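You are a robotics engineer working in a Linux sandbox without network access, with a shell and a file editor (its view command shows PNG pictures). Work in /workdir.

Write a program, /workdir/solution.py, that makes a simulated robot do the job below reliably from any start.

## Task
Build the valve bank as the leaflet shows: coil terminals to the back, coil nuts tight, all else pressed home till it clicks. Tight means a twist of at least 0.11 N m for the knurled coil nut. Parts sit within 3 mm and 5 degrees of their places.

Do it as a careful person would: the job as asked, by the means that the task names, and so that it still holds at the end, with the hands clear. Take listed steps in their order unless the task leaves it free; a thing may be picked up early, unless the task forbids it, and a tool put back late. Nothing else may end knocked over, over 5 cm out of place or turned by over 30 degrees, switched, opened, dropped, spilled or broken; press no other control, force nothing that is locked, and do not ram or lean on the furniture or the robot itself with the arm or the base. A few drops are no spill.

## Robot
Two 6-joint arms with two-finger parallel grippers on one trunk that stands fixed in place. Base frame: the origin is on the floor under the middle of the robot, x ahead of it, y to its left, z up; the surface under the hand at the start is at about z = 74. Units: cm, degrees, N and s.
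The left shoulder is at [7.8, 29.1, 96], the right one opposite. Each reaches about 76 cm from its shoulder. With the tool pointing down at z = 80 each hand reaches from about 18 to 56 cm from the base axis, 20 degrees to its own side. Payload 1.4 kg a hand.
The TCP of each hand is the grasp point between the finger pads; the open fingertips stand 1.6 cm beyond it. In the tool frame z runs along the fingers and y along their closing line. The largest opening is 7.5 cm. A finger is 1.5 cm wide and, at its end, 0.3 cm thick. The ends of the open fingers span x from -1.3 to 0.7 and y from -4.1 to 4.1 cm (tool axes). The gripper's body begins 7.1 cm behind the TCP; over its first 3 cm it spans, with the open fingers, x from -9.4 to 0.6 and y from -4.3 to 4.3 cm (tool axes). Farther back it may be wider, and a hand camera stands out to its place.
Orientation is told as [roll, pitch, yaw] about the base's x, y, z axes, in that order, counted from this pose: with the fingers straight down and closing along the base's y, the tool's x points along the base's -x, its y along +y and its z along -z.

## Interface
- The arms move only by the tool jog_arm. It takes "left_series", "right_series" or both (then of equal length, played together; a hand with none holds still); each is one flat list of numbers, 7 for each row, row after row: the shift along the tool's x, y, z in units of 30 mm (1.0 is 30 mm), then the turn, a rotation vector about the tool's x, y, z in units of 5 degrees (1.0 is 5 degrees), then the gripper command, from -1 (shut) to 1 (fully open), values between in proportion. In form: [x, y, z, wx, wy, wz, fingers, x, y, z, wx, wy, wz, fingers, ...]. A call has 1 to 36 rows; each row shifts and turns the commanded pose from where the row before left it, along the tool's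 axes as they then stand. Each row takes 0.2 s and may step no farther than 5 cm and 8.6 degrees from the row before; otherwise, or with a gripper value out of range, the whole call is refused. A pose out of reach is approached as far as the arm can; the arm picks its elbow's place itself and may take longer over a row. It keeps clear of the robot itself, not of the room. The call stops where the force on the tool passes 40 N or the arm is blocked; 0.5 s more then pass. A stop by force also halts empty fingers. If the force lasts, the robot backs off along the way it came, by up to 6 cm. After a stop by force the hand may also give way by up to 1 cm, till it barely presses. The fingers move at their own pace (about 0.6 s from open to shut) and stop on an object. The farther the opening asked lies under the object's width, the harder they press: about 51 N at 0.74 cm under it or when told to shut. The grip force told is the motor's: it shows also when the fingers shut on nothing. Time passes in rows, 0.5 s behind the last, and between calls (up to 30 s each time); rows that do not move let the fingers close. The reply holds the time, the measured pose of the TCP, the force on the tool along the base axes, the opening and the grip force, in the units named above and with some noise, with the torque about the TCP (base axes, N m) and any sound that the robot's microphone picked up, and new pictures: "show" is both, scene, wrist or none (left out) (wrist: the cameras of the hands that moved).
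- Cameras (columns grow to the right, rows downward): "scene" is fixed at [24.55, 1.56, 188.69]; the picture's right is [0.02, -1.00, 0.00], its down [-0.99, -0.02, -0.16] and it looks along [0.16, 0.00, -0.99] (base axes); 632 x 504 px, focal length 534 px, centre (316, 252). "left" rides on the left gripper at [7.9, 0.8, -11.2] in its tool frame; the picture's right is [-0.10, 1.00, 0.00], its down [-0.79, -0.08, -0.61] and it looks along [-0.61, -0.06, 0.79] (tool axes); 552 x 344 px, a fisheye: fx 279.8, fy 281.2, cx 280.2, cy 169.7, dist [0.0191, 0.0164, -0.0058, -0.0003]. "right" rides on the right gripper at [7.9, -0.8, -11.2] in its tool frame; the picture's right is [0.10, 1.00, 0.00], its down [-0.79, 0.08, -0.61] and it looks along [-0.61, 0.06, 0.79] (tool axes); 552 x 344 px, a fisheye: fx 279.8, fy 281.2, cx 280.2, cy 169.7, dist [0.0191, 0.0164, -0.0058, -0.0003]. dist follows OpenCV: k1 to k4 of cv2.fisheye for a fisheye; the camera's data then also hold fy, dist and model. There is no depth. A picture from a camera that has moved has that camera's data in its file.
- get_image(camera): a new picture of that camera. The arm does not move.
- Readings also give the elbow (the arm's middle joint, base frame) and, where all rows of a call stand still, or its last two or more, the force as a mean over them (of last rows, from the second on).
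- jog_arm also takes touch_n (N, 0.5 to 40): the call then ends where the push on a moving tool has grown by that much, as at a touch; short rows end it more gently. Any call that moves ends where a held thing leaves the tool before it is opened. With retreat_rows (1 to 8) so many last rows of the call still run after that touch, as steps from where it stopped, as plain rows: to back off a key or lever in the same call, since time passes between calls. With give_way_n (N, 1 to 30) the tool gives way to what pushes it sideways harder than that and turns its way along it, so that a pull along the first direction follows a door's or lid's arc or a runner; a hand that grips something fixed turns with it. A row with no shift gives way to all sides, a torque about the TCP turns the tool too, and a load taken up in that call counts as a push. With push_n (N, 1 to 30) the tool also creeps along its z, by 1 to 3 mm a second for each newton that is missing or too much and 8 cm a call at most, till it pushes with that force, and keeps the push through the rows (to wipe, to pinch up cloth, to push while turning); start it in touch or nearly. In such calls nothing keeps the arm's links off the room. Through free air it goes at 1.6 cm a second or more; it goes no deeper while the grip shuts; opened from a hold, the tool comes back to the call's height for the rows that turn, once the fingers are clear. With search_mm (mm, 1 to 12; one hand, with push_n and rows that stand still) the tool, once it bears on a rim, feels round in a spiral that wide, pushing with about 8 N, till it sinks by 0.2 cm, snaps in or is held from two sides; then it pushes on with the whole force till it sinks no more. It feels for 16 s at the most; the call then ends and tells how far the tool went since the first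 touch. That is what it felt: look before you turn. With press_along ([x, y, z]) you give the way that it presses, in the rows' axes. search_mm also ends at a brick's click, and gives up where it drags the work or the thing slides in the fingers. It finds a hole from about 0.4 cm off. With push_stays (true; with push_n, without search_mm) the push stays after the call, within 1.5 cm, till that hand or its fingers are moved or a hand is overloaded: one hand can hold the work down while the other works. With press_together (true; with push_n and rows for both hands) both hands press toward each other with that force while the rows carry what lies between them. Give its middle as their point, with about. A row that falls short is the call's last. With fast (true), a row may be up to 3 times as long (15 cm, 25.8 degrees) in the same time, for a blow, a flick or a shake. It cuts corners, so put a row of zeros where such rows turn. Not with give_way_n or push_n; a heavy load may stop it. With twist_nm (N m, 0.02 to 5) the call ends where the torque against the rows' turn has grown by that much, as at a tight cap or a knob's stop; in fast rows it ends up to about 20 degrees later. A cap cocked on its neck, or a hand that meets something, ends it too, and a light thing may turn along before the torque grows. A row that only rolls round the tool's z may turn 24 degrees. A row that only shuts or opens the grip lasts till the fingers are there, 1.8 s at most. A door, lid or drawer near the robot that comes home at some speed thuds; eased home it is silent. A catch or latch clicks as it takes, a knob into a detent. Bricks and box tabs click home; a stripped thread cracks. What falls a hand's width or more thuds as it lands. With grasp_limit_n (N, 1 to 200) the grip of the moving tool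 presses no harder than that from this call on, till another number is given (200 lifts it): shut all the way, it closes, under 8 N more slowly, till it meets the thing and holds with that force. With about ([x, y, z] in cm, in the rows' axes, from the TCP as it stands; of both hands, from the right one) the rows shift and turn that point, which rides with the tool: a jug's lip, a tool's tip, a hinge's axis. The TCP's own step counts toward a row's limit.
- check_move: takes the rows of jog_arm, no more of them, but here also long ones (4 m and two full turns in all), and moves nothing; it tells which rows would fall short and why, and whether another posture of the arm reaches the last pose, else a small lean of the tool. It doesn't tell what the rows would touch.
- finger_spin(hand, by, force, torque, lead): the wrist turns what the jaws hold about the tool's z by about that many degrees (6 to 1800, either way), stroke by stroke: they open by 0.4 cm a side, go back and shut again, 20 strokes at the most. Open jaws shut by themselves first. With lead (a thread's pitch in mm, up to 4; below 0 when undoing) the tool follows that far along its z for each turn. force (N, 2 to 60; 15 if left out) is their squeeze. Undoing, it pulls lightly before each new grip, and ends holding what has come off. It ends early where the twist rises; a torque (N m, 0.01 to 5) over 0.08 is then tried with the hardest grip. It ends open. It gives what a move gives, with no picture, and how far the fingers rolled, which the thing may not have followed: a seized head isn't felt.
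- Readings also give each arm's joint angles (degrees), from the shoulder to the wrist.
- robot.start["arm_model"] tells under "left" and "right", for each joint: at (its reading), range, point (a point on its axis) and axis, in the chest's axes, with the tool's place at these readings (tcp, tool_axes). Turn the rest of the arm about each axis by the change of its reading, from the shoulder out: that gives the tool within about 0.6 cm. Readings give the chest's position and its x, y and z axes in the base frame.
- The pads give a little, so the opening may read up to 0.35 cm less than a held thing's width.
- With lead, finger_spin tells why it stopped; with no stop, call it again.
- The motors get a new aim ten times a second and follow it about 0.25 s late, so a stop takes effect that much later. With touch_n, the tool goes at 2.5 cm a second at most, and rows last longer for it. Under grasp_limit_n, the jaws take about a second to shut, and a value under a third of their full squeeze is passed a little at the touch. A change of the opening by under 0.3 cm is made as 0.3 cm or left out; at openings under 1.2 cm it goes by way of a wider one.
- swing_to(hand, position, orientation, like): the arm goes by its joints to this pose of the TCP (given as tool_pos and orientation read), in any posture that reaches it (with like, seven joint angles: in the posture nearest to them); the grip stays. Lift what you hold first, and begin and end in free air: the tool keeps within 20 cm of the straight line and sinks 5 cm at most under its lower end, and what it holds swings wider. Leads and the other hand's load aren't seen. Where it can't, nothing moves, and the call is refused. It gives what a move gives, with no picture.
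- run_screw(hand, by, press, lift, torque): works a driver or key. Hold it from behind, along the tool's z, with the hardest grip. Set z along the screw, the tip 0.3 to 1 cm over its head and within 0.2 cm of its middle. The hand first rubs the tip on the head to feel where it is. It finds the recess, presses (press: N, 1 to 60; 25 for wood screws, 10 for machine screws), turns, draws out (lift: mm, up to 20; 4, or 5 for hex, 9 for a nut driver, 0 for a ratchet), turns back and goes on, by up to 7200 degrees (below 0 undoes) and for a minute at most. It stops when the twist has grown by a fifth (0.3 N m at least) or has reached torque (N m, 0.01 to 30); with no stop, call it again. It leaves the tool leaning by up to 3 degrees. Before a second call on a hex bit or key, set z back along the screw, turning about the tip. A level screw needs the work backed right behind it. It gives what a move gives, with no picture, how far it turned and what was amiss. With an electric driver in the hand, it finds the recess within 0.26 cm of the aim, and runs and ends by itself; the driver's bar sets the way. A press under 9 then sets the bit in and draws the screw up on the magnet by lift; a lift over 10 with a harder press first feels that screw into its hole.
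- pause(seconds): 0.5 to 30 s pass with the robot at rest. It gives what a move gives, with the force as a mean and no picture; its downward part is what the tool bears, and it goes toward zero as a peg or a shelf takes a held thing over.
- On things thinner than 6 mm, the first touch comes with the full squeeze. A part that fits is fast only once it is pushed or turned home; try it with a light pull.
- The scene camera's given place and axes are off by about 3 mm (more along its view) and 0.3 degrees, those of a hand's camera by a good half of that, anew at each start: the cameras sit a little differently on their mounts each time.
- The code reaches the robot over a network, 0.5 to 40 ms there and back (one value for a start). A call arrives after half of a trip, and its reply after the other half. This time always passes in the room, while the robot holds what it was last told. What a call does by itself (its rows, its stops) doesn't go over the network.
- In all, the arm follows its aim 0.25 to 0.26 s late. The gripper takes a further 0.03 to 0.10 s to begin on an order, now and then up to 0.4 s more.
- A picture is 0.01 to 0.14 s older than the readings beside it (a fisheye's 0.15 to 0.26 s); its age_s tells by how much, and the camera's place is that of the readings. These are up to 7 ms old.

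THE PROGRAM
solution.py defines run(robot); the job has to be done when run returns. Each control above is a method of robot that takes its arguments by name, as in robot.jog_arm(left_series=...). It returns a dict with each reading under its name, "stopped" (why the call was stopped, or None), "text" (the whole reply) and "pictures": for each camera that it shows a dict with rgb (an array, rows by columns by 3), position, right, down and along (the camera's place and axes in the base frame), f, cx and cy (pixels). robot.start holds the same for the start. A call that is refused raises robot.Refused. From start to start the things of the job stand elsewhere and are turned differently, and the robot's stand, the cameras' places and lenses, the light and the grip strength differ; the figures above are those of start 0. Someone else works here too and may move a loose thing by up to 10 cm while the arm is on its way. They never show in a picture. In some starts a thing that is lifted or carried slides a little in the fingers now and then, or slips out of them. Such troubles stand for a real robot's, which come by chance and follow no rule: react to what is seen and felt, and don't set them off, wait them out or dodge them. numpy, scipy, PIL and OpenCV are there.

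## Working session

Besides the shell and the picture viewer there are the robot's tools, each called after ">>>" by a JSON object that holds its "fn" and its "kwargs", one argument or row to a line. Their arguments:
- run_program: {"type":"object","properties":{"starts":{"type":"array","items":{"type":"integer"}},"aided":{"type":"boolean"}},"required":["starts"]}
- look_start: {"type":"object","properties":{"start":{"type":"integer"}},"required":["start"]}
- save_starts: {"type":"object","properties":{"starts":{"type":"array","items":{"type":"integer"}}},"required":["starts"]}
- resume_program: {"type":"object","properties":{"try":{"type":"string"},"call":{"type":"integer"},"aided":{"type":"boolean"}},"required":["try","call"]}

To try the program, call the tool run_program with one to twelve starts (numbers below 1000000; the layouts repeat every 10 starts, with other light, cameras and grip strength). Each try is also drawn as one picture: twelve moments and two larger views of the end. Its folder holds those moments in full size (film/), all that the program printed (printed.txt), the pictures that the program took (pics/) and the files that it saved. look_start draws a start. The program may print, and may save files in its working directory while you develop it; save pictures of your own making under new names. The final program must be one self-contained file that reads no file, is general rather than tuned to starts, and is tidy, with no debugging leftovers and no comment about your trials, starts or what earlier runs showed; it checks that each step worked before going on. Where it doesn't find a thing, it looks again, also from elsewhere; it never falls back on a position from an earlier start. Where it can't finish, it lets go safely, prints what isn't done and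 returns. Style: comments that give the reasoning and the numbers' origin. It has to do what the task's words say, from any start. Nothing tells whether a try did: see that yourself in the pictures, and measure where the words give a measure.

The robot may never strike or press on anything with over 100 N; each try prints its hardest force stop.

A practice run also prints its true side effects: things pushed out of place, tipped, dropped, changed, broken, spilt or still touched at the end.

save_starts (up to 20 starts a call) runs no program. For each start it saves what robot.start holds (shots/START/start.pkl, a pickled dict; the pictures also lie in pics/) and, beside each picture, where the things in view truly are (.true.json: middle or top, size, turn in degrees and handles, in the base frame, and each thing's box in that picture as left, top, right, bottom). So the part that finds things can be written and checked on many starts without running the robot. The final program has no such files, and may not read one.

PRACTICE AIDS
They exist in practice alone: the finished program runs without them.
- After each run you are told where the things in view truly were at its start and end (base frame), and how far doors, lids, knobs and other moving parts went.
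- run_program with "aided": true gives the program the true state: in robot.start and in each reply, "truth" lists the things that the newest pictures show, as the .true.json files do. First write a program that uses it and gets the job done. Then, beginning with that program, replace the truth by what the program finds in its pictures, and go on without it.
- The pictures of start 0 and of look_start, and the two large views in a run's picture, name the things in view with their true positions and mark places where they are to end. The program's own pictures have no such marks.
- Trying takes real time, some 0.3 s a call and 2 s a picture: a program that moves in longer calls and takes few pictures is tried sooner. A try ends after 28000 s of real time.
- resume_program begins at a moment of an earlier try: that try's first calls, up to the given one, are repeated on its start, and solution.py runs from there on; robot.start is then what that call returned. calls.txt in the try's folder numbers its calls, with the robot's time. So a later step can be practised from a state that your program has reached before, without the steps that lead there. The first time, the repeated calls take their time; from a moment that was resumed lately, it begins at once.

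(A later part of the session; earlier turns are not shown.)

View /workdir/v/m.png

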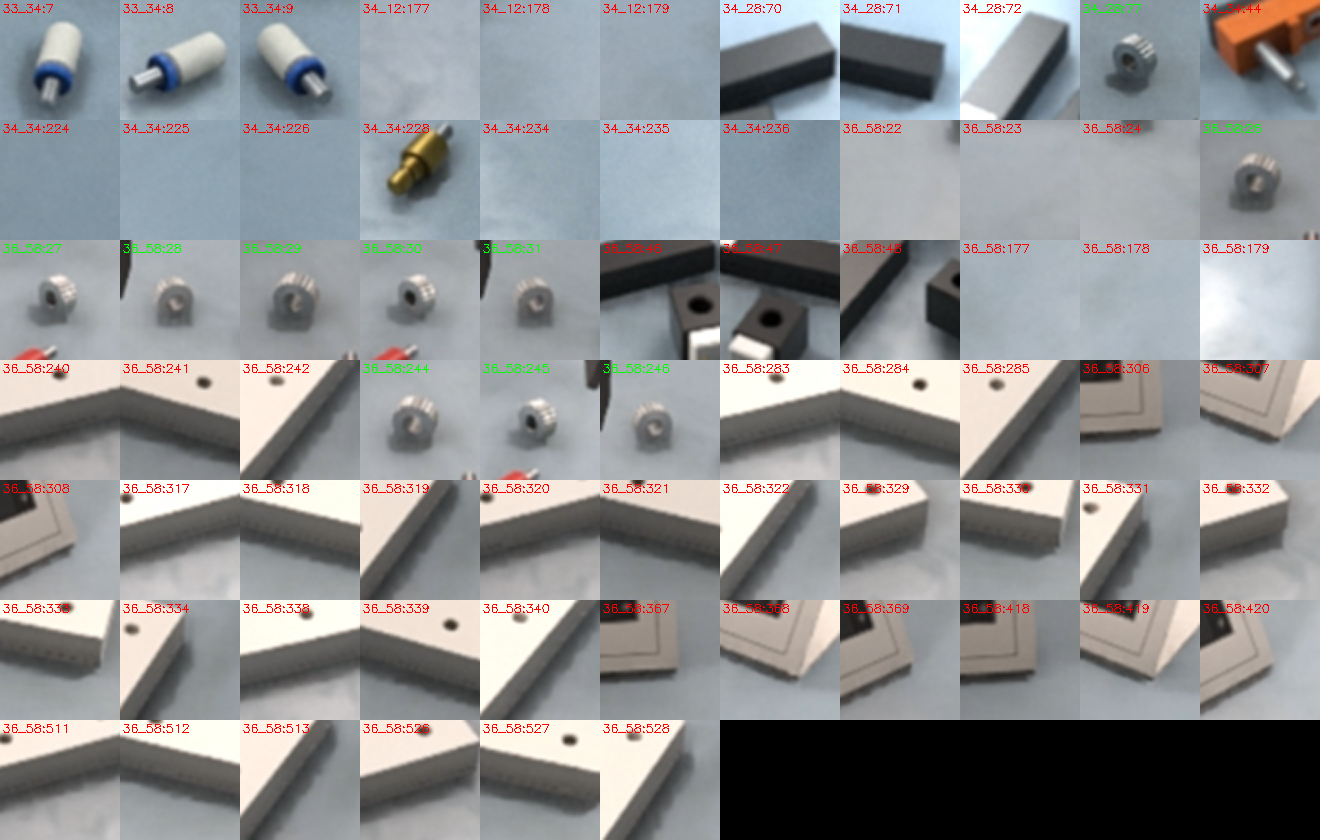

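```bash
cd /workdir; wc -l src/*.py; cat src/i_job.py
```

```text
    79 src/a_head.py
   198 src/b_shape.py
   293 src/c_see.py
   394 src/e_arm.py
   152 src/f_room.py
   253 src/g_plan.py
   615 src/h_hand.py
   428 src/i_job.py
  2412 total


# ---------------------------------------------------------------- the job

class Step:
    """One part of the leaflet: its place on the manifold, how deep it goes in (cm), and the steps that it sits on."""

    def __init__(self, name, kind, place, depth, *hosts):
        self.name, self.kind, self.place, self.depth, self.hosts = name, kind, place, depth, hosts
        self.thing, self.offered, self.done, self.tries = None, False, False, 0
        self.fast = kind is COIL_KIND           # whether it has clicked or come tight; a coil only slides on
        self.empty = 0                          # how often the fingers met nothing where the camera saw the part
        # A nut is let go on the tip of its tube, after a first twist of 4 times 15 degrees at least.
        self.run, self.lift = (4, 0.0) if kind is NUT_KIND else (0, depth)
        self.seat = self.start = self.support = None

    def locate(self, manifold):
        self.seat = manifold @ self.place
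        self.start = shift(0, 0, self.depth - self.lift) @ self.seat
        self.support = self.seat[2, 3] + self.depth * (self.kind in PLUGS)


def leaflet_steps():
    """The parts in the leaflet's order."""
    *valves, plate = [Step(kind.name, kind, shift(0.08, y, DECK), PIN) for kind, y in zip(VALVES + [PLATE], STATIONS)]
    coils = [Step("coil on the " + v.name, COIL_KIND, v.place @ shift(TUBE, 0, BODY), TIP - BODY, v) for v in valves]
    nuts = [Step("nut on the " + v.name, NUT_KIND, c.place @ shift(0, 0, COIL), TIP - BODY - COIL, v, c)
            for v, c in zip(valves, coils)]

    def plug(name, kind, port, *hosts):
        stem = kind.solid.pegs[0, 4]
        return Step(name, kind, port @ shift(0, 0, -stem), stem, *hosts)

    stoppers = [plug("stopper in the " + v.name, STOPPER, v.place @ shift(FRONT_PORT, 0, BODY), v) for v in valves[2:]]
    # In each pair of end ports the back one comes first, since the hand comes in from the front.
    names, kinds = ("back silencer", "front silencer", "gauge", "nipple"), (SILENCER, SILENCER, GAUGE, NIPPLE)
    ends = [plug(name, kind, shift(*port, DECK)) for name, kind, port in zip(names, kinds, END_PORTS)]
    return valves + [plate] + coils + nuts + stoppers + ends


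class Job:
    """Works through the leaflet. One hand works at a time, while the other waits at the side."""

    def __init__(self, robot):
        self.robot, self.steps, self.bench = robot, leaflet_steps(), None
        self.hands = [Hand(robot, side) for side in ("left", "right")]
        self.cleared = []           # spots from which a part was to be moved early
        self.unsure = False         # whether a mishap calls for a new look at everything
        for hand in self.hands:
            hand.reset_aim()

    def use(self, hand):
        self.hands[hand is self.hands[0]].park()
        if not hand.calibrated:
            hand.calibrate()
        return hand

    def handiest(self, price_for):
        """The hand with the lowest price, or the one that is already out if it is nearly as good."""
        prices = [price_for(hand)[0] + 3 * (abs(hand.q[0]) > PARK[0] - 6) for hand in self.hands]
        if min(prices) == np.inf:
            raise Snag("neither hand can get there")
        return self.use(self.hands[np.argmin(prices)])

    # -- finding

    def survey(self):
        for hand in self.hands:
            hand.park()
        data = self.robot.get_image(camera="scene")
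        REC.append(dict(tag='survey',t=self.hands[0].reply['time'],side='scene',pic=small(data['pictures']['scene']),truth=data.get('truth'))); log('    look',len(REC)-1,'survey') #DEBUG
        picture, arms = Picture(data["pictures"]["scene"]), [limb for hand in self.hands for limb in hand.silhouette()]
        if self.bench is None:
            self.bench = Bench(picture, arms)
            for hand in self.hands:
                hand.bench = self.bench
                hand.expect(picture, self.bench.manifold.middle)
            for step in self.steps:
                step.locate(self.bench.manifold.pose)
        self.bench.survey(picture, arms, [step.kind for step in self.steps if not step.thing])

    def hunt(self, kind):
        """Seeks a part that the scene camera does not show clearly with the hand cameras.

        First come the likely spots on the open bench, then all of the bench, then the spots on and by other things.
        """
        bench, (x, y, _) = self.bench, self.bench.manifold.middle
        likely, doubtful = [[(spot, 7, 0) for spot in spots] for spots in bench.suspects(kind)]
        # The strip right behind the bank shows only from the side.
        behind = [(np.array([x + 8, y + 9 * side, TABLE]), 10, -75 * side) for side in (1, -1)]
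        grid = [(np.array([ahead, across, TABLE]), 12, 0) for ahead in (48, 62, 35) for across in (8, -8, 28, -28, 46, -46)]
        for spot, reach, yaw in likely + behind + grid + doubtful:
            hand = self.use(min(self.hands, key=lambda h: norm(h.base - spot)))
            TAG[0]='hunt '+kind.name #DEBUG
            with contextlib.suppress(Snag):
                finder = Finder(hand.view(spot, 11 if reach < 10 else 15, yaw, 10), hand.others(), bench.covers)
                paints = {kind.paint, "steel" if kind is NUT_KIND else kind.paint}
                seeds = [spot] * (reach < 10) + [seed for paint in sorted(paints) for seed in finder.seeds(kind, paint, spot, reach)[:2]]
                for _, _, place in sorted((bench.search(finder, kind, seed, 2.5) for seed in seeds), key=lambda f: -f[0])[:2]:
                    place, sureness = finder.identify(Thing(kind, place), 1.0, underside(kind, place))
                    thing = Thing(kind, place)
                    log('   seen',kind.name,place is not None and thing.middle,sureness) #DEBUG
                    if sureness > 0.35 and bench.is_new(thing, 2) and self.confirm(thing):
                        say('== hunted',kind.name,thing.middle,kind.rest_of(thing.pose),sureness) #DEBUG
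                        return bench.loose.append(thing)
        bench.mirages = [thing for thing in bench.mirages if thing.kind is not kind]
        raise Snag("it is nowhere to be seen")

    def make_sure(self, kind, count):
        """Has a close look at the parts of a kind that showed faintly, and hunts for more till there are so many."""
        for thing in self.bench.at_hand(kind):
            if thing.faint:
                self.confirm(thing)
        while len(self.bench.at_hand(kind)) < count:
            self.hunt(kind)

    def take_stock(self, kind):
        """Makes sure of all parts of a kind before any is moved, since one that is overlooked would get in the way."""
        bench, wanted = self.bench, [kind for step in self.steps if step.kind is kind]
        # The bigger parts are settled by now, so the picture is read for this kind once more.
        bench.loose = [thing for thing in bench.loose if thing.kind is not kind]
        bench.seek(wanted)
        self.make_sure(kind, len(wanted))

    # -- fetching

    def confirm(self, thing):
        """Looks at a part from where the camera sees it best; if it is not there, it was moved or was a glint or a shadow."""
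        hand = self.use(min(self.hands, key=lambda h: norm(h.base - thing.middle)))
        TAG[0]='confirm '+thing.kind.name #DEBUG
        seen = False
        for yaw in (0, 40, -40):
            with contextlib.suppress(Snag):
                seen |= hand.sight(hand.view(thing.middle, 10, yaw, 15), thing, strict=True)
            if seen and not thing.vague:
                break
        thing.vague = thing.faint = False
        if not seen:
            self.bench.mirages.append(thing)
            self.bench.loose = [other for other in self.bench.loose if other is not thing]
        say('   confirm',thing.kind.name,thing.middle,seen) #DEBUG
        return seen

    def approach(self, plan, aside, limit):
        """Brings a hand over the part and has a close look, till the best grip is the one that the hand is set for."""
        thing, hand = plan.thing, None

        def favour(picks):
            price = self.bench.shunned(picks.tool)
            if hand is None:
                return price
            change = 1.5 * (picks.arm != self.hands.index(hand)) + np.minimum(norm(turn_of(inverse(hand.tool) @ picks.tool)) / 20, 2)
            # Each look shifts the prices a little, so changing the grip yet again gets dearer.
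            return price + change * max(5 * (looks - 1), 1)

        for looks in range(6):
            choice = plan.choose(favour, aside, limit)
            if choice is None:
                return None
            picks, best, _ = choice
            tool = picks.tool[best]
            say('   pick',thing.kind.name,'LR'[picks.arm[best]],thing.middle,'lean',np.degrees(np.arcsin(-tool[2,0])),'yaw',np.degrees(np.arctan2(-tool[0,1],tool[1,1])),'w',plan.grips.widths[picks.grip[best]],'$',picks.price[best],plan.total,choice[2],picks.skewed[best],quiet=True) #DEBUG
            if hand is self.hands[picks.arm[best]] and norm(turn_of(inverse(hand.tool) @ tool)) < 20:
                return choice
            hand = self.use(self.hands[picks.arm[best]])
            self.bench.failed.append(tool)
            hand.hover(tool, 4.5, 7.5)
            TAG[0]='pick '+thing.kind.name #DEBUG
            seen = hand.sight(hand.look(), thing)
            if seen:
                self.bench.failed.pop()
            if thing.vague or not seen:
                hand = None
                if not self.confirm(thing):
                    raise Snag("the part is not where it was")
        raise Snag("the looks at the part do not agree")

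    def fetch(self, thing, step, aside=False, limit=13):
        """Picks a part up, setting it down and gripping it anew until a hand holds it as its seat needs.

        With aside it is only taken to a free spot. Gives the hand, or None if all grips cost more than the limit.
        """
        plan = Plan(self.bench, self.hands, thing, step)
        for _ in range(6):
            choice = self.approach(plan, aside, limit)
            if choice is None:
                return None
            picks, best, home = choice
            hand, grip = self.hands[picks.arm[best]], picks.grip[best]
            self.bench.failed.append(picks.tool[best])
            point, width = carry(picks.places[picks.place[best]], plan.grips.points[grip]), plan.grips.widths[grip]
            # If the grip fails, the part will need a close look again.
            thing.faint = True
            holds = hand.grasp(thing, picks.tool[best], point, width, picks.widest(hand, best, width))
            thing.faint = False
            self.bench.failed.pop()
            if not holds:
                continue
            if home:
                return hand
            TAG[0]='put' #DEBUG
            stop = plan.stops.best(picks.arm[best], grip, plan.onward)
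            hand.set_down(plan.stops.places[plan.stops.place[stop]], plan.stops.tool[stop], plan.stops.gap[stop])
            if aside:
                return hand
        raise Snag("no grip suits the seat")

    def step_for(self, kind):
        return next(step for step in self.steps if step.kind is kind and not step.thing)

    def awkward(self, thing):
        """Whether a part has fallen on the bank, or lies behind it where it will be hard to get at once that has grown."""
        x, y, z = carry(inverse(self.bench.manifold.pose), thing.middle)
        if sum(norm(thing.middle - spot) < 1.5 for spot in self.cleared) > 2 or not -5 < x < 25:
            return False
        if x < 5:
            return z > DECK
        last = max(k for k, step in enumerate(self.steps) if step.kind is thing.kind)
        others, bank = self.bench.things(thing), [Thing(step.kind, step.seat) for step in self.steps[:last] if not step.thing]
        later = pick_price(self.hands, others + bank, thing)
        log('   later',thing.kind.name,thing.middle,later) #DEBUG
        return later > 7 and later >= pick_price(self.hands, others, thing) + 1.5

    def bring_forward(self):
        """Moves such parts to a free spot first."""
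        while len(self.cleared) < 30 and (thing := next(filter(self.awkward, self.bench.loose), None)):
            say('== early',thing.kind.name,thing.middle) #DEBUG
            if thing.faint:
                self.confirm(thing)
                continue
            self.cleared.append(thing.middle)
            if not self.fetch(thing, self.step_for(thing.kind), aside=True):
                self.make_way(thing)

    def best_drag(self, thing, others):
        """The cheapest way to drag a part to where a hand can take it: the price of both, the hand, its pose, the way and the force."""
        points, best = carry(thing.pose, thing.kind.solid.points), (40.0, None, None, None, None)
        level, heights, ways = points[:, 2].min(), height_map(others), []
        for length, ahead in itertools.product((6, 10, 16), spin(EZ, ROUND)[:, :3, 0]):
            # The fingers start 1 cm off and the soft arm trails its command, so the part gets some 2 cm less far.
            way, end = length * ahead, (length - 2) * ahead
            swath = heights[cells(points + np.linspace(0.05, 1.0, 16)[:, None, None] * way)] > level + 0.1
            # A part on the bank may brush what stands there, but it has to end on the bare bench, far from the edge.
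            if (swath.mean() <= 0.1 * (level > TABLE + 1) and heights[cells(points + end)].max() < TABLE + 0.1
                    and self.bench.covers(thing.middle + way + 12 * ahead)):
                there = Thing(thing.kind, shift(end + (TABLE - level) * EZ) @ thing.pose)
                # Where it still cannot be taken, getting it nearer to a shoulder is progress too.
                nearer = max(min(norm((there.middle - hand.base)[:2]) for hand in self.hands) - 40, 16)
                ways.append((min(pick_price(self.hands, others, there), nearer) + 0.3 * length, way))
        space = Space(others, level)
        for (price, way), hand in itertools.product(sorted(ways, key=lambda w: w[0]), self.hands):
            if price + 1 < best[0] and norm((thing.middle - hand.base)[:2]) < 76:
                more, tool, force = hand.drag_pose(space, thing, way)
                best = (price + more, hand, tool, way, force) if price + more < best[0] else best
        return best

    def make_way(self, thing):
        """For a part that is hard to take: moves a neighbour that is in the way, drags it clear, or else makes do."""
        if not self.confirm(thing):
            raise Snag("the part is not where it was")
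        price, hand, tool, way, force = self.best_drag(thing, self.bench.things(thing))
        bold = pick_price(self.hands, self.bench.things(thing), thing, True)
        say('== hard',thing.kind.name,thing.middle,price,bold,way) #DEBUG
        for other in sorted(self.bench.loose, key=lambda t: norm(t.middle - thing.middle))[1:4]:
            without = self.bench.things(thing, other)
            eased = min(pick_price(self.hands, without, thing, True), self.best_drag(thing, without)[0])
            if eased + 4 <= min(price, bold) and norm(other.middle - thing.middle) < 15:
                say('== blocker',other.kind.name,other.middle,eased) #DEBUG
                if self.fetch(other, self.step_for(other.kind), aside=True):
                    return
        if hand and price < bold + 8:
            TAG[0]='drag'; say('== drag',thing.kind.name,thing.middle,way,'lean',np.degrees(np.arccos(-tool[2,2])),tool[:3,:3].ravel()) #DEBUG
            self.use(hand).drag(thing, tool, way, force)
            thing.pose, thing.faint = resting(thing.kind, shift(way - 2 * unit(way)) @ thing.pose, TABLE), True
            count = len(self.bench.at_hand(thing.kind))
            self.survey()
            self.make_sure(thing.kind, count)
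        elif not self.fetch(thing, self.step_for(thing.kind), aside=True, limit=99):
            raise Snag("no hand can take it")

    # -- building

    def place(self, step):
        """Fetches a step's part and puts it on its seat; gives the hand and whether it clicked."""
        # One that was lost on its way in may have dropped onto its seat, or have stuck in it.
        if step.offered and self.check(step) is not None:
            step.thing = Thing(step.kind, step.seat)
            self.bench.loose = [thing for thing in self.bench.loose if norm(thing.middle - step.thing.middle) > 2]
            self.bench.built.append(step.thing)
            say('== adopted',step.name) #DEBUG
            return None, False
        for _ in range(5):
            if not self.bench.at_hand(step.kind):
                self.survey()
            self.make_sure(step.kind, 1)
            self.bring_forward()
            things = sorted(self.bench.at_hand(step.kind), key=lambda t: norm(t.middle - step.seat[:3, 3])
                            + 30 * sum(norm(t.middle - tool[:3, 3]) < 3 for tool in self.bench.failed))
            for thing in things:
                hand = self.fetch(thing, step)
                if hand:
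                    TAG[0]='insert '+step.name #DEBUG
                    step.offered = True
                    return hand, hand.insert(step)
            if things:
                self.make_way(things[0])
        raise Snag("no hand can take it")

    def check(self, step, hand=None):
        """Measures how far a part is off its seat, from where a hand is or else from other sides; None if it is gone."""
        TAG[0]='check '+step.name #DEBUG
        off = hand.see_fitted(hand.look(), step) if hand else None
        for yaw in (0, 35, -35):
            if off is None:
                hand = self.use(self.hands[int(step.seat[1, 3] < 0)])
                off = hand.see_fitted(hand.view(step.seat[:3, 3], 8, yaw, 25), step)
        say('    off',step.name,off,[x[1:] for x in truths(hand.reply,carry(step.seat,step.kind.solid.middle),1.5) if step.kind.name.split()[0] in x[0]]) #DEBUG
        return off

    def secure(self, step, hand=None, clicked=False):
        """Sees to it that a part that is on its seat is home, or tight."""
        for pushes in range(9):
            off = self.check(step, hand)
            # One that still stands far proud after three pushes has missed its hole, and counts as loose again.
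            if not clicked and (off is None or pushes > 2 and off[2] > 0.6 and not step.fast):
                self.bench.built.remove(step.thing)
                step.thing, step.offered, step.fast = None, off is None, step.kind is COIL_KIND
                for other in self.steps:
                    other.done &= step not in other.hosts
                raise Snag("the part is not on its seat")
            high = 0 if off is None else off[2]
            step.fast |= clicked
            if step.kind in (COIL_KIND, NUT_KIND):
                if step.fast and high < 0.3:
                    return
            # A part looks flush 1 mm before its click, so it is pushed on from other sides till that is heard.
            # One that has clicked earlier may well be home still; then two pushes change nothing.
            elif clicked or high < 0.6 and pushes >= (2 if step.fast else 8):
                return
            if step.kind is NUT_KIND:
                hand, clicked = self.handiest(lambda h: h.stroke_pose(step)), True
                TAG[0]='screw' #DEBUG
                hand.tighten(step, high)
            else:
                hand = self.handiest(lambda h: h.tap_pose(step))
                TAG[0]='tap' #DEBUG
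                clicked = hand.tap(step)
        raise Snag("the part does not go home")

    def inspect(self):
        """A valve that has clicked can still be left leaning by 4 degrees; one that leans by 2 is pressed down again."""
        for valve in self.steps:
            if valve.kind in VALVES and valve.done:
                hand = self.use(self.hands[int(valve.seat[1, 3] < 0)])
                TAG[0]='inspect' #DEBUG
                things = [step.thing for step in self.steps if step.thing and valve in (step, *step.hosts)]
                valve.done = hand.see_tilt(hand.view(valve.seat[:3, 3], 11, 0, 25), valve, things) < 2

    def recover(self):
        """Empties the hands and has a new look at the bench."""
        for hand in self.hands:
            try:
                hand.check_load()
                if hand.thing:
                    hand.put_away()
            except Snag:
                if hand.thing:
                    hand.let_go(0.7)
        self.survey()

    def attempt(self, name, tries, action):
        """Tries an action, with a fresh look after each mishap; tells whether it worked."""
        for _ in range(tries):
            try:
                if self.unsure:
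                    self.recover()
                self.unsure = True
                action()
                self.unsure = False
                return True
            except (Snag, self.robot.Refused, ValueError, IndexError) as snag:
                print(f"{name}: {snag}")
                log('SNAG',name,repr(snag),[f.name for f in __import__('traceback').extract_tb(snag.__traceback__)][-4:]) #DEBUG
        return False

    def next_step(self):
        """The first step that is left. One that has failed 8 times waits till the end, and gets 4 more tries then."""
        for hand in self.hands:
            # A pop tells that something near the hand has been levered out, so all that is pressed home again.
            for spot, step in itertools.product(hand.pops, self.steps):
                step.done &= step.kind in (COIL_KIND, NUT_KIND) or norm((step.seat[:3, 3] - spot)[:2]) > 6
            hand.pops = []
        left = [step for step in self.steps if not step.done and step.tries < 12 and all(host.done for host in step.hosts)]
        return min(left, key=lambda step: step.tries // 8, default=None)

    def work(self):
        while step := self.next_step():
            if SKIP(step): step.tries=99; continue #DEBUG
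            if not step.tries: say('=====',step.name,self.hands[0].reply['time'],self.hands[1].reply['time'],round(time.time()-T0)); dump() #DEBUG
            step.tries += 1
            step.done = self.attempt(step.name, 1, lambda: self.secure(step, *([] if step.thing else self.place(step))))

    def build(self):
        if not self.attempt("survey", 3, self.survey):
            return
        # Plans count on each arm's true reach, so both are calibrated first.
        for hand in self.hands[::-1]:
            self.attempt("calibration", 2, lambda: self.use(hand))
        for kind in PARTS:
            self.attempt(kind.name, 1, lambda: self.take_stock(kind))
        say('===== stock',[(t.kind.name,t.middle[:2].round(1).tolist(),t.kind.rest_of(t.pose)) for t in self.bench.loose],self.bench.manifold.middle,[h.errors[15:18] for h in self.hands]); pickle.dump([(t.kind.name,t.pose) for t in self.bench.things()],open('map.pkl','wb')) #DEBUG
        for _ in range(3):
            self.work()
            self.attempt("last look", 2, self.inspect)
            if not self.next_step():
                break


def run(robot):
    job = Job(robot)
    try:
        job.build()
    finally:
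        dump() #DEBUG
        for hand in job.hands:
            job.attempt("clearing the hands", 2, hand.park)
    missing = [step.name + " (no click heard)" * step.done for step in job.steps if not (step.done and step.fast)]
    print("Not done: " + ", ".join(missing) if missing else "The valve bank is built.")
```

```bash
cd /workdir; cat src/a_head.py src/b_shape.py
```

```text
"""Builds the valve bank of the leaflet with two soft arms and their hand cameras."""
import contextlib
import functools
import itertools

import cv2
import numpy as np
from scipy import fft, ndimage
from scipy.spatial.transform import Rotation

TABLE = 74.0                      # cm, the bench top (task sheet)
EX, EY, EZ = np.eye(3)


# ---------------------------------------------------------------- poses
# A pose is a 4 x 4 matrix in cm; angles are in degrees. Most helpers take stacks of them.

def turn(vector):
    vector = np.asarray(vector, float)
    flat = Rotation.from_rotvec(np.radians(vector.reshape(-1, 3))).as_matrix()
    return flat.reshape(vector.shape[:-1] + (3, 3))


def turn_of(matrix):
    return np.degrees(Rotation.from_matrix(matrix[..., :3, :3]).as_rotvec())


def pose(rotation=np.eye(3), place=(0, 0, 0)):
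    rotation, place = np.asarray(rotation, float), np.asarray(place, float)
    out = np.zeros(np.broadcast_shapes(rotation.shape[:-2], place.shape[:-1]) + (4, 4))
    out[..., :3, :3], out[..., :3, 3], out[..., 3, 3] = rotation, place, 1
    return out


def shift(*xyz):
    return pose(place=xyz[0] if len(xyz) == 1 else xyz)


def spin(axis, angle):
    return pose(turn(np.multiply.outer(angle, axis)))


def inverse(m):
    back = np.swapaxes(m[..., :3, :3], -1, -2)
    return pose(back, -(back @ m[..., :3, 3:])[..., 0])


def carry(m, points):
    """Points of a pose's own frame, in the outer frame."""
    points = np.asarray(points, float)
    return points @ np.swapaxes(m[..., :3, :3], -1, -2) + (m[..., None, :3, 3] if m.ndim > 2 else m[:3, 3])


def gap(a, b):
    """Shift and turn, in the outer axes, that lead from pose a to pose b."""
    return np.r_[b[:3, 3] - a[:3, 3], turn_of(b[:3, :3] @ a[:3, :3].T)]


def moved(m, step):
    """The pose after such a shift and turn."""
    return pose(turn(step[3:]) @ m[:3, :3], m[:3, 3] + step[:3])


def unit(v):
    return v / np.maximum(np.linalg.norm(v, axis=-1, keepdims=True), 1e-9)


def norm(v):
    return np.linalg.norm(v, axis=-1)


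def batches(count, size):
    """Slices that cut a long computation into pieces, which keeps its memory small."""
    return [slice(first, first + size) for first in range(0, count, size)]


class Snag(Exception):
    """A step did not work out; the caller looks again and tries anew."""



# ---------------------------------------------------------------- shapes
# Typical RGB of each material beside the bench's, and how much its log brightness varies with light and gloss.
PAINTS = {"bench": (149, 165, 177, 0.2), "black": (52, 53, 54, 0.42), "hole": (28, 28, 28, 0.65),
          "grey": (92, 93, 94, 0.3), "white": (220, 219, 215, 0.25), "cream": (188, 185, 176, 0.33),
          "steel": (150, 151, 152, 0.48), "brass": (132, 111, 58, 0.42), "blue": (60, 95, 162, 0.28),
          "green": (68, 148, 93, 0.28), "yellow": (228, 186, 66, 0.24), "orange": (220, 122, 76, 0.26),
          "red": (160, 55, 52, 0.28), "paper": (172, 171, 168, 0.15)}
PAINT = {name: k for k, name in enumerate(PAINTS)}
COLOUR = np.log(np.array([p[:3] for p in PAINTS.values()], np.float32) + 25)
SIDES = [(0, 1, 2), (4, 6, 5), (0, 4, 1), (2, 3, 6), (0, 2, 4), (1, 5, 3)]
RIMS = np.array([(a, a | bit) for a in range(8) for bit in (1, 2, 4) if not a & bit])


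def wedge(paint, *levels):
    """A six-sided block between two rectangles, each given as (x range, y range, z)."""
    return paint, np.array([(x, y, z) for xs, ys, z in levels for y in sorted(ys) for x in sorted(xs)], float)


def box(paint, xs, ys, zs):
    return wedge(paint, (xs, ys, zs[0]), (xs, ys, zs[1]))


def peg(paint, radius, zs, x=0.0, y=0.0):
    return paint, np.array([x, y, radius, *zs], float)


def both(half):
    return -half, half


class Solid:
    """A rigid shape of blocks and upright cylinders."""

    def __init__(self, *pieces):
        blocks, pegs = [[p for p in pieces if p[1].ndim == n] for n in (2, 1)]
        self.paints = np.array([PAINT[p[0]] for p in blocks + pegs])
        self.corners = np.array([p[1] for p in blocks]).reshape(-1, 8, 3)
        self.pegs = np.array([p[1] for p in pegs]).reshape(-1, 5)
        a, b, c = np.moveaxis(self.corners[:, SIDES], 2, 0)
        self.normals = unit(np.cross(c - a, b - a)).reshape(-1, 3)
        self.offsets = (self.normals * a.reshape(-1, 3)).sum(axis=1)
        self.points = np.vstack([self.outline(np.array([99.0, 0, 0]), 0.25)[0], self.corners.reshape(-1, 3)])
        self.middle = (self.points.min(axis=0) + self.points.max(axis=0)) / 2
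        self.radius = norm(self.points - self.middle).max() + 0.05

    def cast(self, eyes, rays):
        """Distance to each ray's first hit (inf for none), the paint there and a number for the face."""
        if len(rays) > 2000:
            eyes = np.broadcast_to(eyes, rays.shape)
            return tuple(map(np.concatenate, zip(*[self.cast(eyes[some], rays[some]) for some in batches(len(rays), 2000)])))
        eyes, rays = np.atleast_2d(eyes), np.where(np.abs(rays) < 1e-7, 1e-7, rays)
        rate = (rays @ self.normals.T).reshape(len(rays), -1, 6) + 1e-12
        reach = (self.offsets - eyes @ self.normals.T).reshape(len(eyes), -1, 6) / rate
        entry = np.where(rate < 0, reach, -np.inf)
        near, face, far = entry.max(axis=2), entry.argmax(axis=2), np.where(rate > 0, reach, np.inf).min(axis=2)
        off, flat = eyes[:, None, :2] - self.pegs[:, :2], (rays[:, :2] ** 2).sum(axis=1)[:, None]
        along = off[..., 0] * rays[:, :1] + off[..., 1] * rays[:, 1:2]
        square = along ** 2 - flat * ((off ** 2).sum(axis=2) - self.pegs[:, 2] ** 2)
        root = np.sqrt(np.maximum(square, 0))
        low, high = [(self.pegs[:, k] - eyes[:, 2:]) / rays[:, 2:] for k in (3, 4)]
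        mantle, lid = np.where(square > 0, (-along - root) / flat, np.inf), np.minimum(low, high)
        near, face = np.hstack([near, np.maximum(mantle, lid)]), np.hstack([face, mantle > lid])
        far = np.hstack([far, np.minimum((root - along) / flat, np.maximum(low, high))])
        near[(near > far) | (near < 0)] = np.inf
        piece, ray = near.argmin(axis=1), np.arange(len(rays))
        return near[ray, piece], self.paints[piece], face[ray, piece]

    def outline(self, eye, step):
        """Points and directions along all edges, and along the cylinders' contours as seen from the eye."""
        ends, points, ways = [self.corners[:, RIMS].reshape(-1, 2, 3)], [], []
        for x, y, radius, low, high in self.pegs:
            angle = np.linspace(0, 2 * np.pi, max(8, int(2 * np.pi * radius / step)), endpoint=False) + 0.1
            ring = np.column_stack([np.cos(angle), np.sin(angle), 0 * angle])
            for z in (low, high) if high - low > 0.05 else (high,):
                points.append(ring * radius + [x, y, z])
                ways.append(np.cross(EZ, ring))
            spread = np.arccos(radius / max(np.hypot(eye[0] - x, eye[1] - y), radius))
            angles = np.arctan2(eye[1] - y, eye[0] - x) + np.array([spread, -spread])
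            ends.append([[(x + radius * np.cos(a), y + radius * np.sin(a), z) for z in (low, high)] for a in angles])
        ends = np.vstack(ends)
        span = ends[:, 1] - ends[:, 0]
        counts = np.where(norm(span) < 0.12, 0, np.maximum(norm(span) // step, 1)).astype(int)
        line = np.repeat(np.arange(len(ends)), counts)
        share = (np.arange(len(line)) - (np.cumsum(counts) - counts)[line] + 0.5) / counts[line]
        return np.vstack(points + [ends[line, 0] + span[line] * share[:, None]]), np.vstack(ways + [unit(span[line])])


def trace(things, eye, rays):
    """As Solid.cast, for a list of (solid, pose) and rays from one eye; the bench lies behind it all."""
    best, paints, faces = np.full(len(rays), np.inf), np.zeros(len(rays), int), np.full(len(rays), -1)
    for solid, place in things:
        to = carry(place, solid.middle) - eye
        close = np.flatnonzero(to @ to - (rays @ to) ** 2 < solid.radius ** 2)
        if len(close):
            far, paint, face = solid.cast(carry(inverse(place), eye), rays[close] @ place[:3, :3])
            wins = far < best[close]
            best[close[wins]], paints[close[wins]], faces[close[wins]] = far[wins], paint[wins], face[wins]
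    return best, paints, faces


# All sizes were measured by fitting these shapes to close-up pictures. Each frame is that of the finished
# bank: x to the back, y to the left, z up from the thing's underside.
DECK, PIN = 3.6, 0.8                                         # the manifold's top and its pins
END_PORTS = [(2.41, -14.78), (-2.35, -14.78), (2.04, 14.98), (-2.72, 14.98)]      # right and left, back and front
BODY, TUBE, TIP, FRONT_PORT = 2.8, 2.4, 6.0, -2.7            # a valve's top, its tube's place and tip, its port
COIL, NUT = 2.6, 1.2                                         # heights
COLOURS = ["blue", "green", "yellow", "orange", "black"]     # the stations from the left, as the leaflet shows
STATIONS = [9.6, 4.8, 0.0, -4.8, -9.6]


def manifold_shape():
    pieces = [box("white", both(4.54), both(12.32), (0.6, DECK)), box("black", both(5.01), both(19.93), (0.1, 0.6))]
    for side in (1, -1):
        pieces.append(box("grey", both(4.73), (side * 12.32, side * 17.54), (0.6, DECK + 0.02)))
        pieces += [peg("steel", 0.5, (0.6, 0.75), x, side * 18.8) for x in both(3.8)]
    for port in END_PORTS:
        pieces += [peg("brass", 0.82, (DECK, DECK + 0.03), *port), peg("hole", 0.5, (DECK, DECK + 0.035), *port)]
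    for paint, y in zip(COLOURS, STATIONS):
        pieces += [peg("black", 0.34, (DECK, DECK + 0.01), x - 0.05, y) for x in (-1, 0, 1)]
        pieces += [peg("steel", 0.4, (DECK, DECK + PIN), -2.34, y), peg("steel", 0.25, (DECK, DECK + 0.66), 2.05, y),
                   box(paint, (-4.55, -3.95), (y - 1.4, y + 1.4), (DECK - 2.21, DECK + 0.01))]
    return Solid(*pieces)


def valve_shape(paint):
    ports = [peg(ring, radius, (BODY, BODY + rise), x) for x in (FRONT_PORT, -0.8)
             for ring, radius, rise in (("white", 0.67, 0.01), ("hole", 0.39, 0.02))]
    return Solid(box("black", both(3.8), both(1.1), (0, 0.9)), box(paint, both(3.8), both(1.1), (0.9, BODY)),
                 box(paint, (0.47, 1.0), both(1.08), (BODY, 3.1)), peg("steel", 0.39, (BODY, 5.3), TUBE),
                 peg("steel", 0.36, (5.3, TIP), TUBE), *ports)


def turned_shape(*steps):
    """A stack of cylinders, each given as paint, radius and the height of its top."""
    return Solid(*[peg(paint, radius, (low, high)) for (paint, radius, high), low in zip(steps, [0] + [s[2] for s in steps])])


def finger_shape(width):
    """The two wedge fingers at an opening, in the tool's frame."""
    # Place along z, the far edge's x, and the thickness; the camera's side is flat, at x = 0.63.
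    levels = [(-6.3, -6.0, 2.4), (-5.11, -4.87, 2.3), (-1.1, -2.52, 0.67), (1.46, -0.63, 0.245)]
    return Solid(*[wedge("black", *[((x, 0.63), (side * width / 2, side * (width / 2 + thick)), z) for z, x, thick in pair])
                   for side in (1, -1) for pair in zip(levels, levels[1:])])


RAIL = Solid(box("black", (-9.4, 1.2), both(5.0), (-12.0, -6.3)))
LIMB = Solid(peg("black", 8.0, both(7.0)))              # a string of these covers an arm in the scene camera's picture


class Kind:
    """A kind of thing: its shape, its most telling paint, and its poses at rest with its middle over the origin.

    downs are the ways, in its own frame, that may point down; the first few (usual) are the common ones.
    """

    def __init__(self, name, paint, solid, downs=(-EZ,), usual=1, round_=False):
        self.name, self.paint, self.solid, self.usual, self.round = name, paint, solid, usual, round_
        self.bold = solid.radius > 3.5          # big and plain, so that its outline and colour show clearly
        self.downs, self.rests = unit(np.array(downs, float)), []
        for down in self.downs:
            axis = np.cross(EZ, down) if abs(down[2]) < 0.999 else EX
            rest = spin(unit(axis), np.degrees(np.arccos(-down[2])))
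            middle, low = carry(rest, solid.middle), carry(rest, solid.points)[:, 2].min()
            self.rests.append(shift(-middle[0], -middle[1], -low) @ rest)

    def rest_of(self, place):
        return int(np.argmax(-self.downs @ place[2, :3]))


PLATFORM = Kind("platform", "black", Solid(box("black", (-9.0, 16.3), both(44.0), (TABLE, 85.5))))     # the robot's own
MANIFOLD = Kind("manifold", "white", manifold_shape())
RACK = Kind("rack", "white", Solid(box("white", both(4.35), both(7.5), (0, 2.0)),
                                   *[peg("grey", 0.4, (2.0, 2.01), x, y) for x in both(2.68) for y in (-5.25, 0, 5.25)]))
LEAFLET = Kind("leaflet", "paper", Solid(wedge("paper", ((0, 0.4), both(20.8), 0), ((15.0, 15.4), both(20.8), 26.2)),
                                         box("paper", (0, 18.5), both(20.8), (0, 0.2))))
VALVES = [Kind(c + " valve", c, valve_shape(c), [-EZ, EY, -EY, EX, -EX, (-3.2, 0, 5.85)], 3) for c in COLOURS[:4]]
PLATE = Kind("plate", "black", Solid(box("black", both(3.8), both(1.1), (0, 1.78)),
                                     box("white", (-3.45, -2.62), both(0.81), (1.78, 1.79))), [-EZ, EY, -EY, EZ, EX, -EX])
COIL_KIND = Kind("coil", "black", Solid(box("black", both(1.3), both(1.07), (0.03, 2.55)), peg("hole", 0.47, (2.55, 2.56)),
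                                        peg("hole", 0.47, (0.02, 0.03)), box("white", (1.3, 2.08), both(0.76), (0.8, 2.54)),
                                        *[box("brass", (2.08, 2.68), (y - 0.05, y + 0.05), (1.35, 1.87)) for y in both(0.4)]),
                 [-EZ, EY, -EY, EZ, -EX])
NUT_KIND = Kind("nut", "hole", Solid(peg("steel", 0.7, (0, 0.25)), peg("steel", 1.0, (0.25, NUT)),
                                     peg("hole", 0.41, (-0.01, NUT + 0.01))), [-EZ, EX, EZ], round_=True)
STOPPER = Kind("stopper", "red", turned_shape(("steel", 0.25, 1.02), ("red", 0.635, 2.8)), [EX, EZ], round_=True)
# These turn a nut or a stopper over on the spot, so that its collar or stem is on the other side.
OVER = {NUT_KIND: shift(0, 0, NUT) @ spin(EX, 180), STOPPER: shift(0, 0, 1.02 + 2.8) @ spin(EX, 180)}
SILENCER = Kind("silencer", "cream", turned_shape(("steel", 0.39, 1.4), ("blue", 0.88, 1.9), ("cream", 0.88, 4.96)),
                [EX, EZ], round_=True)
NIPPLE = Kind("nipple", "brass", turned_shape(("steel", 0.39, 1.4), ("brass", 0.87, 3.2), ("brass", 0.52, 3.85),
                                              ("brass", 0.36, 4.28), ("brass", 0.48, 5.02)), [EX], round_=True)
GAUGE = Kind("gauge", "white", turned_shape(("steel", 0.39, 1.25), ("brass", 0.65, 2.25), ("black", 1.95, 4.17), ("white", 1.78, 4.18)),
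             [-EZ, (2.25, 0, -1.56), EX, EZ], 2, round_=True)
PLUGS = [STOPPER, SILENCER, NIPPLE, GAUGE]
# Big parts are sought first and nuts last, since a bit of a part that is not known yet may pass for a smaller one.
PARTS = VALVES + [GAUGE, PLATE, COIL_KIND, SILENCER, NIPPLE, STOPPER, NUT_KIND]
```

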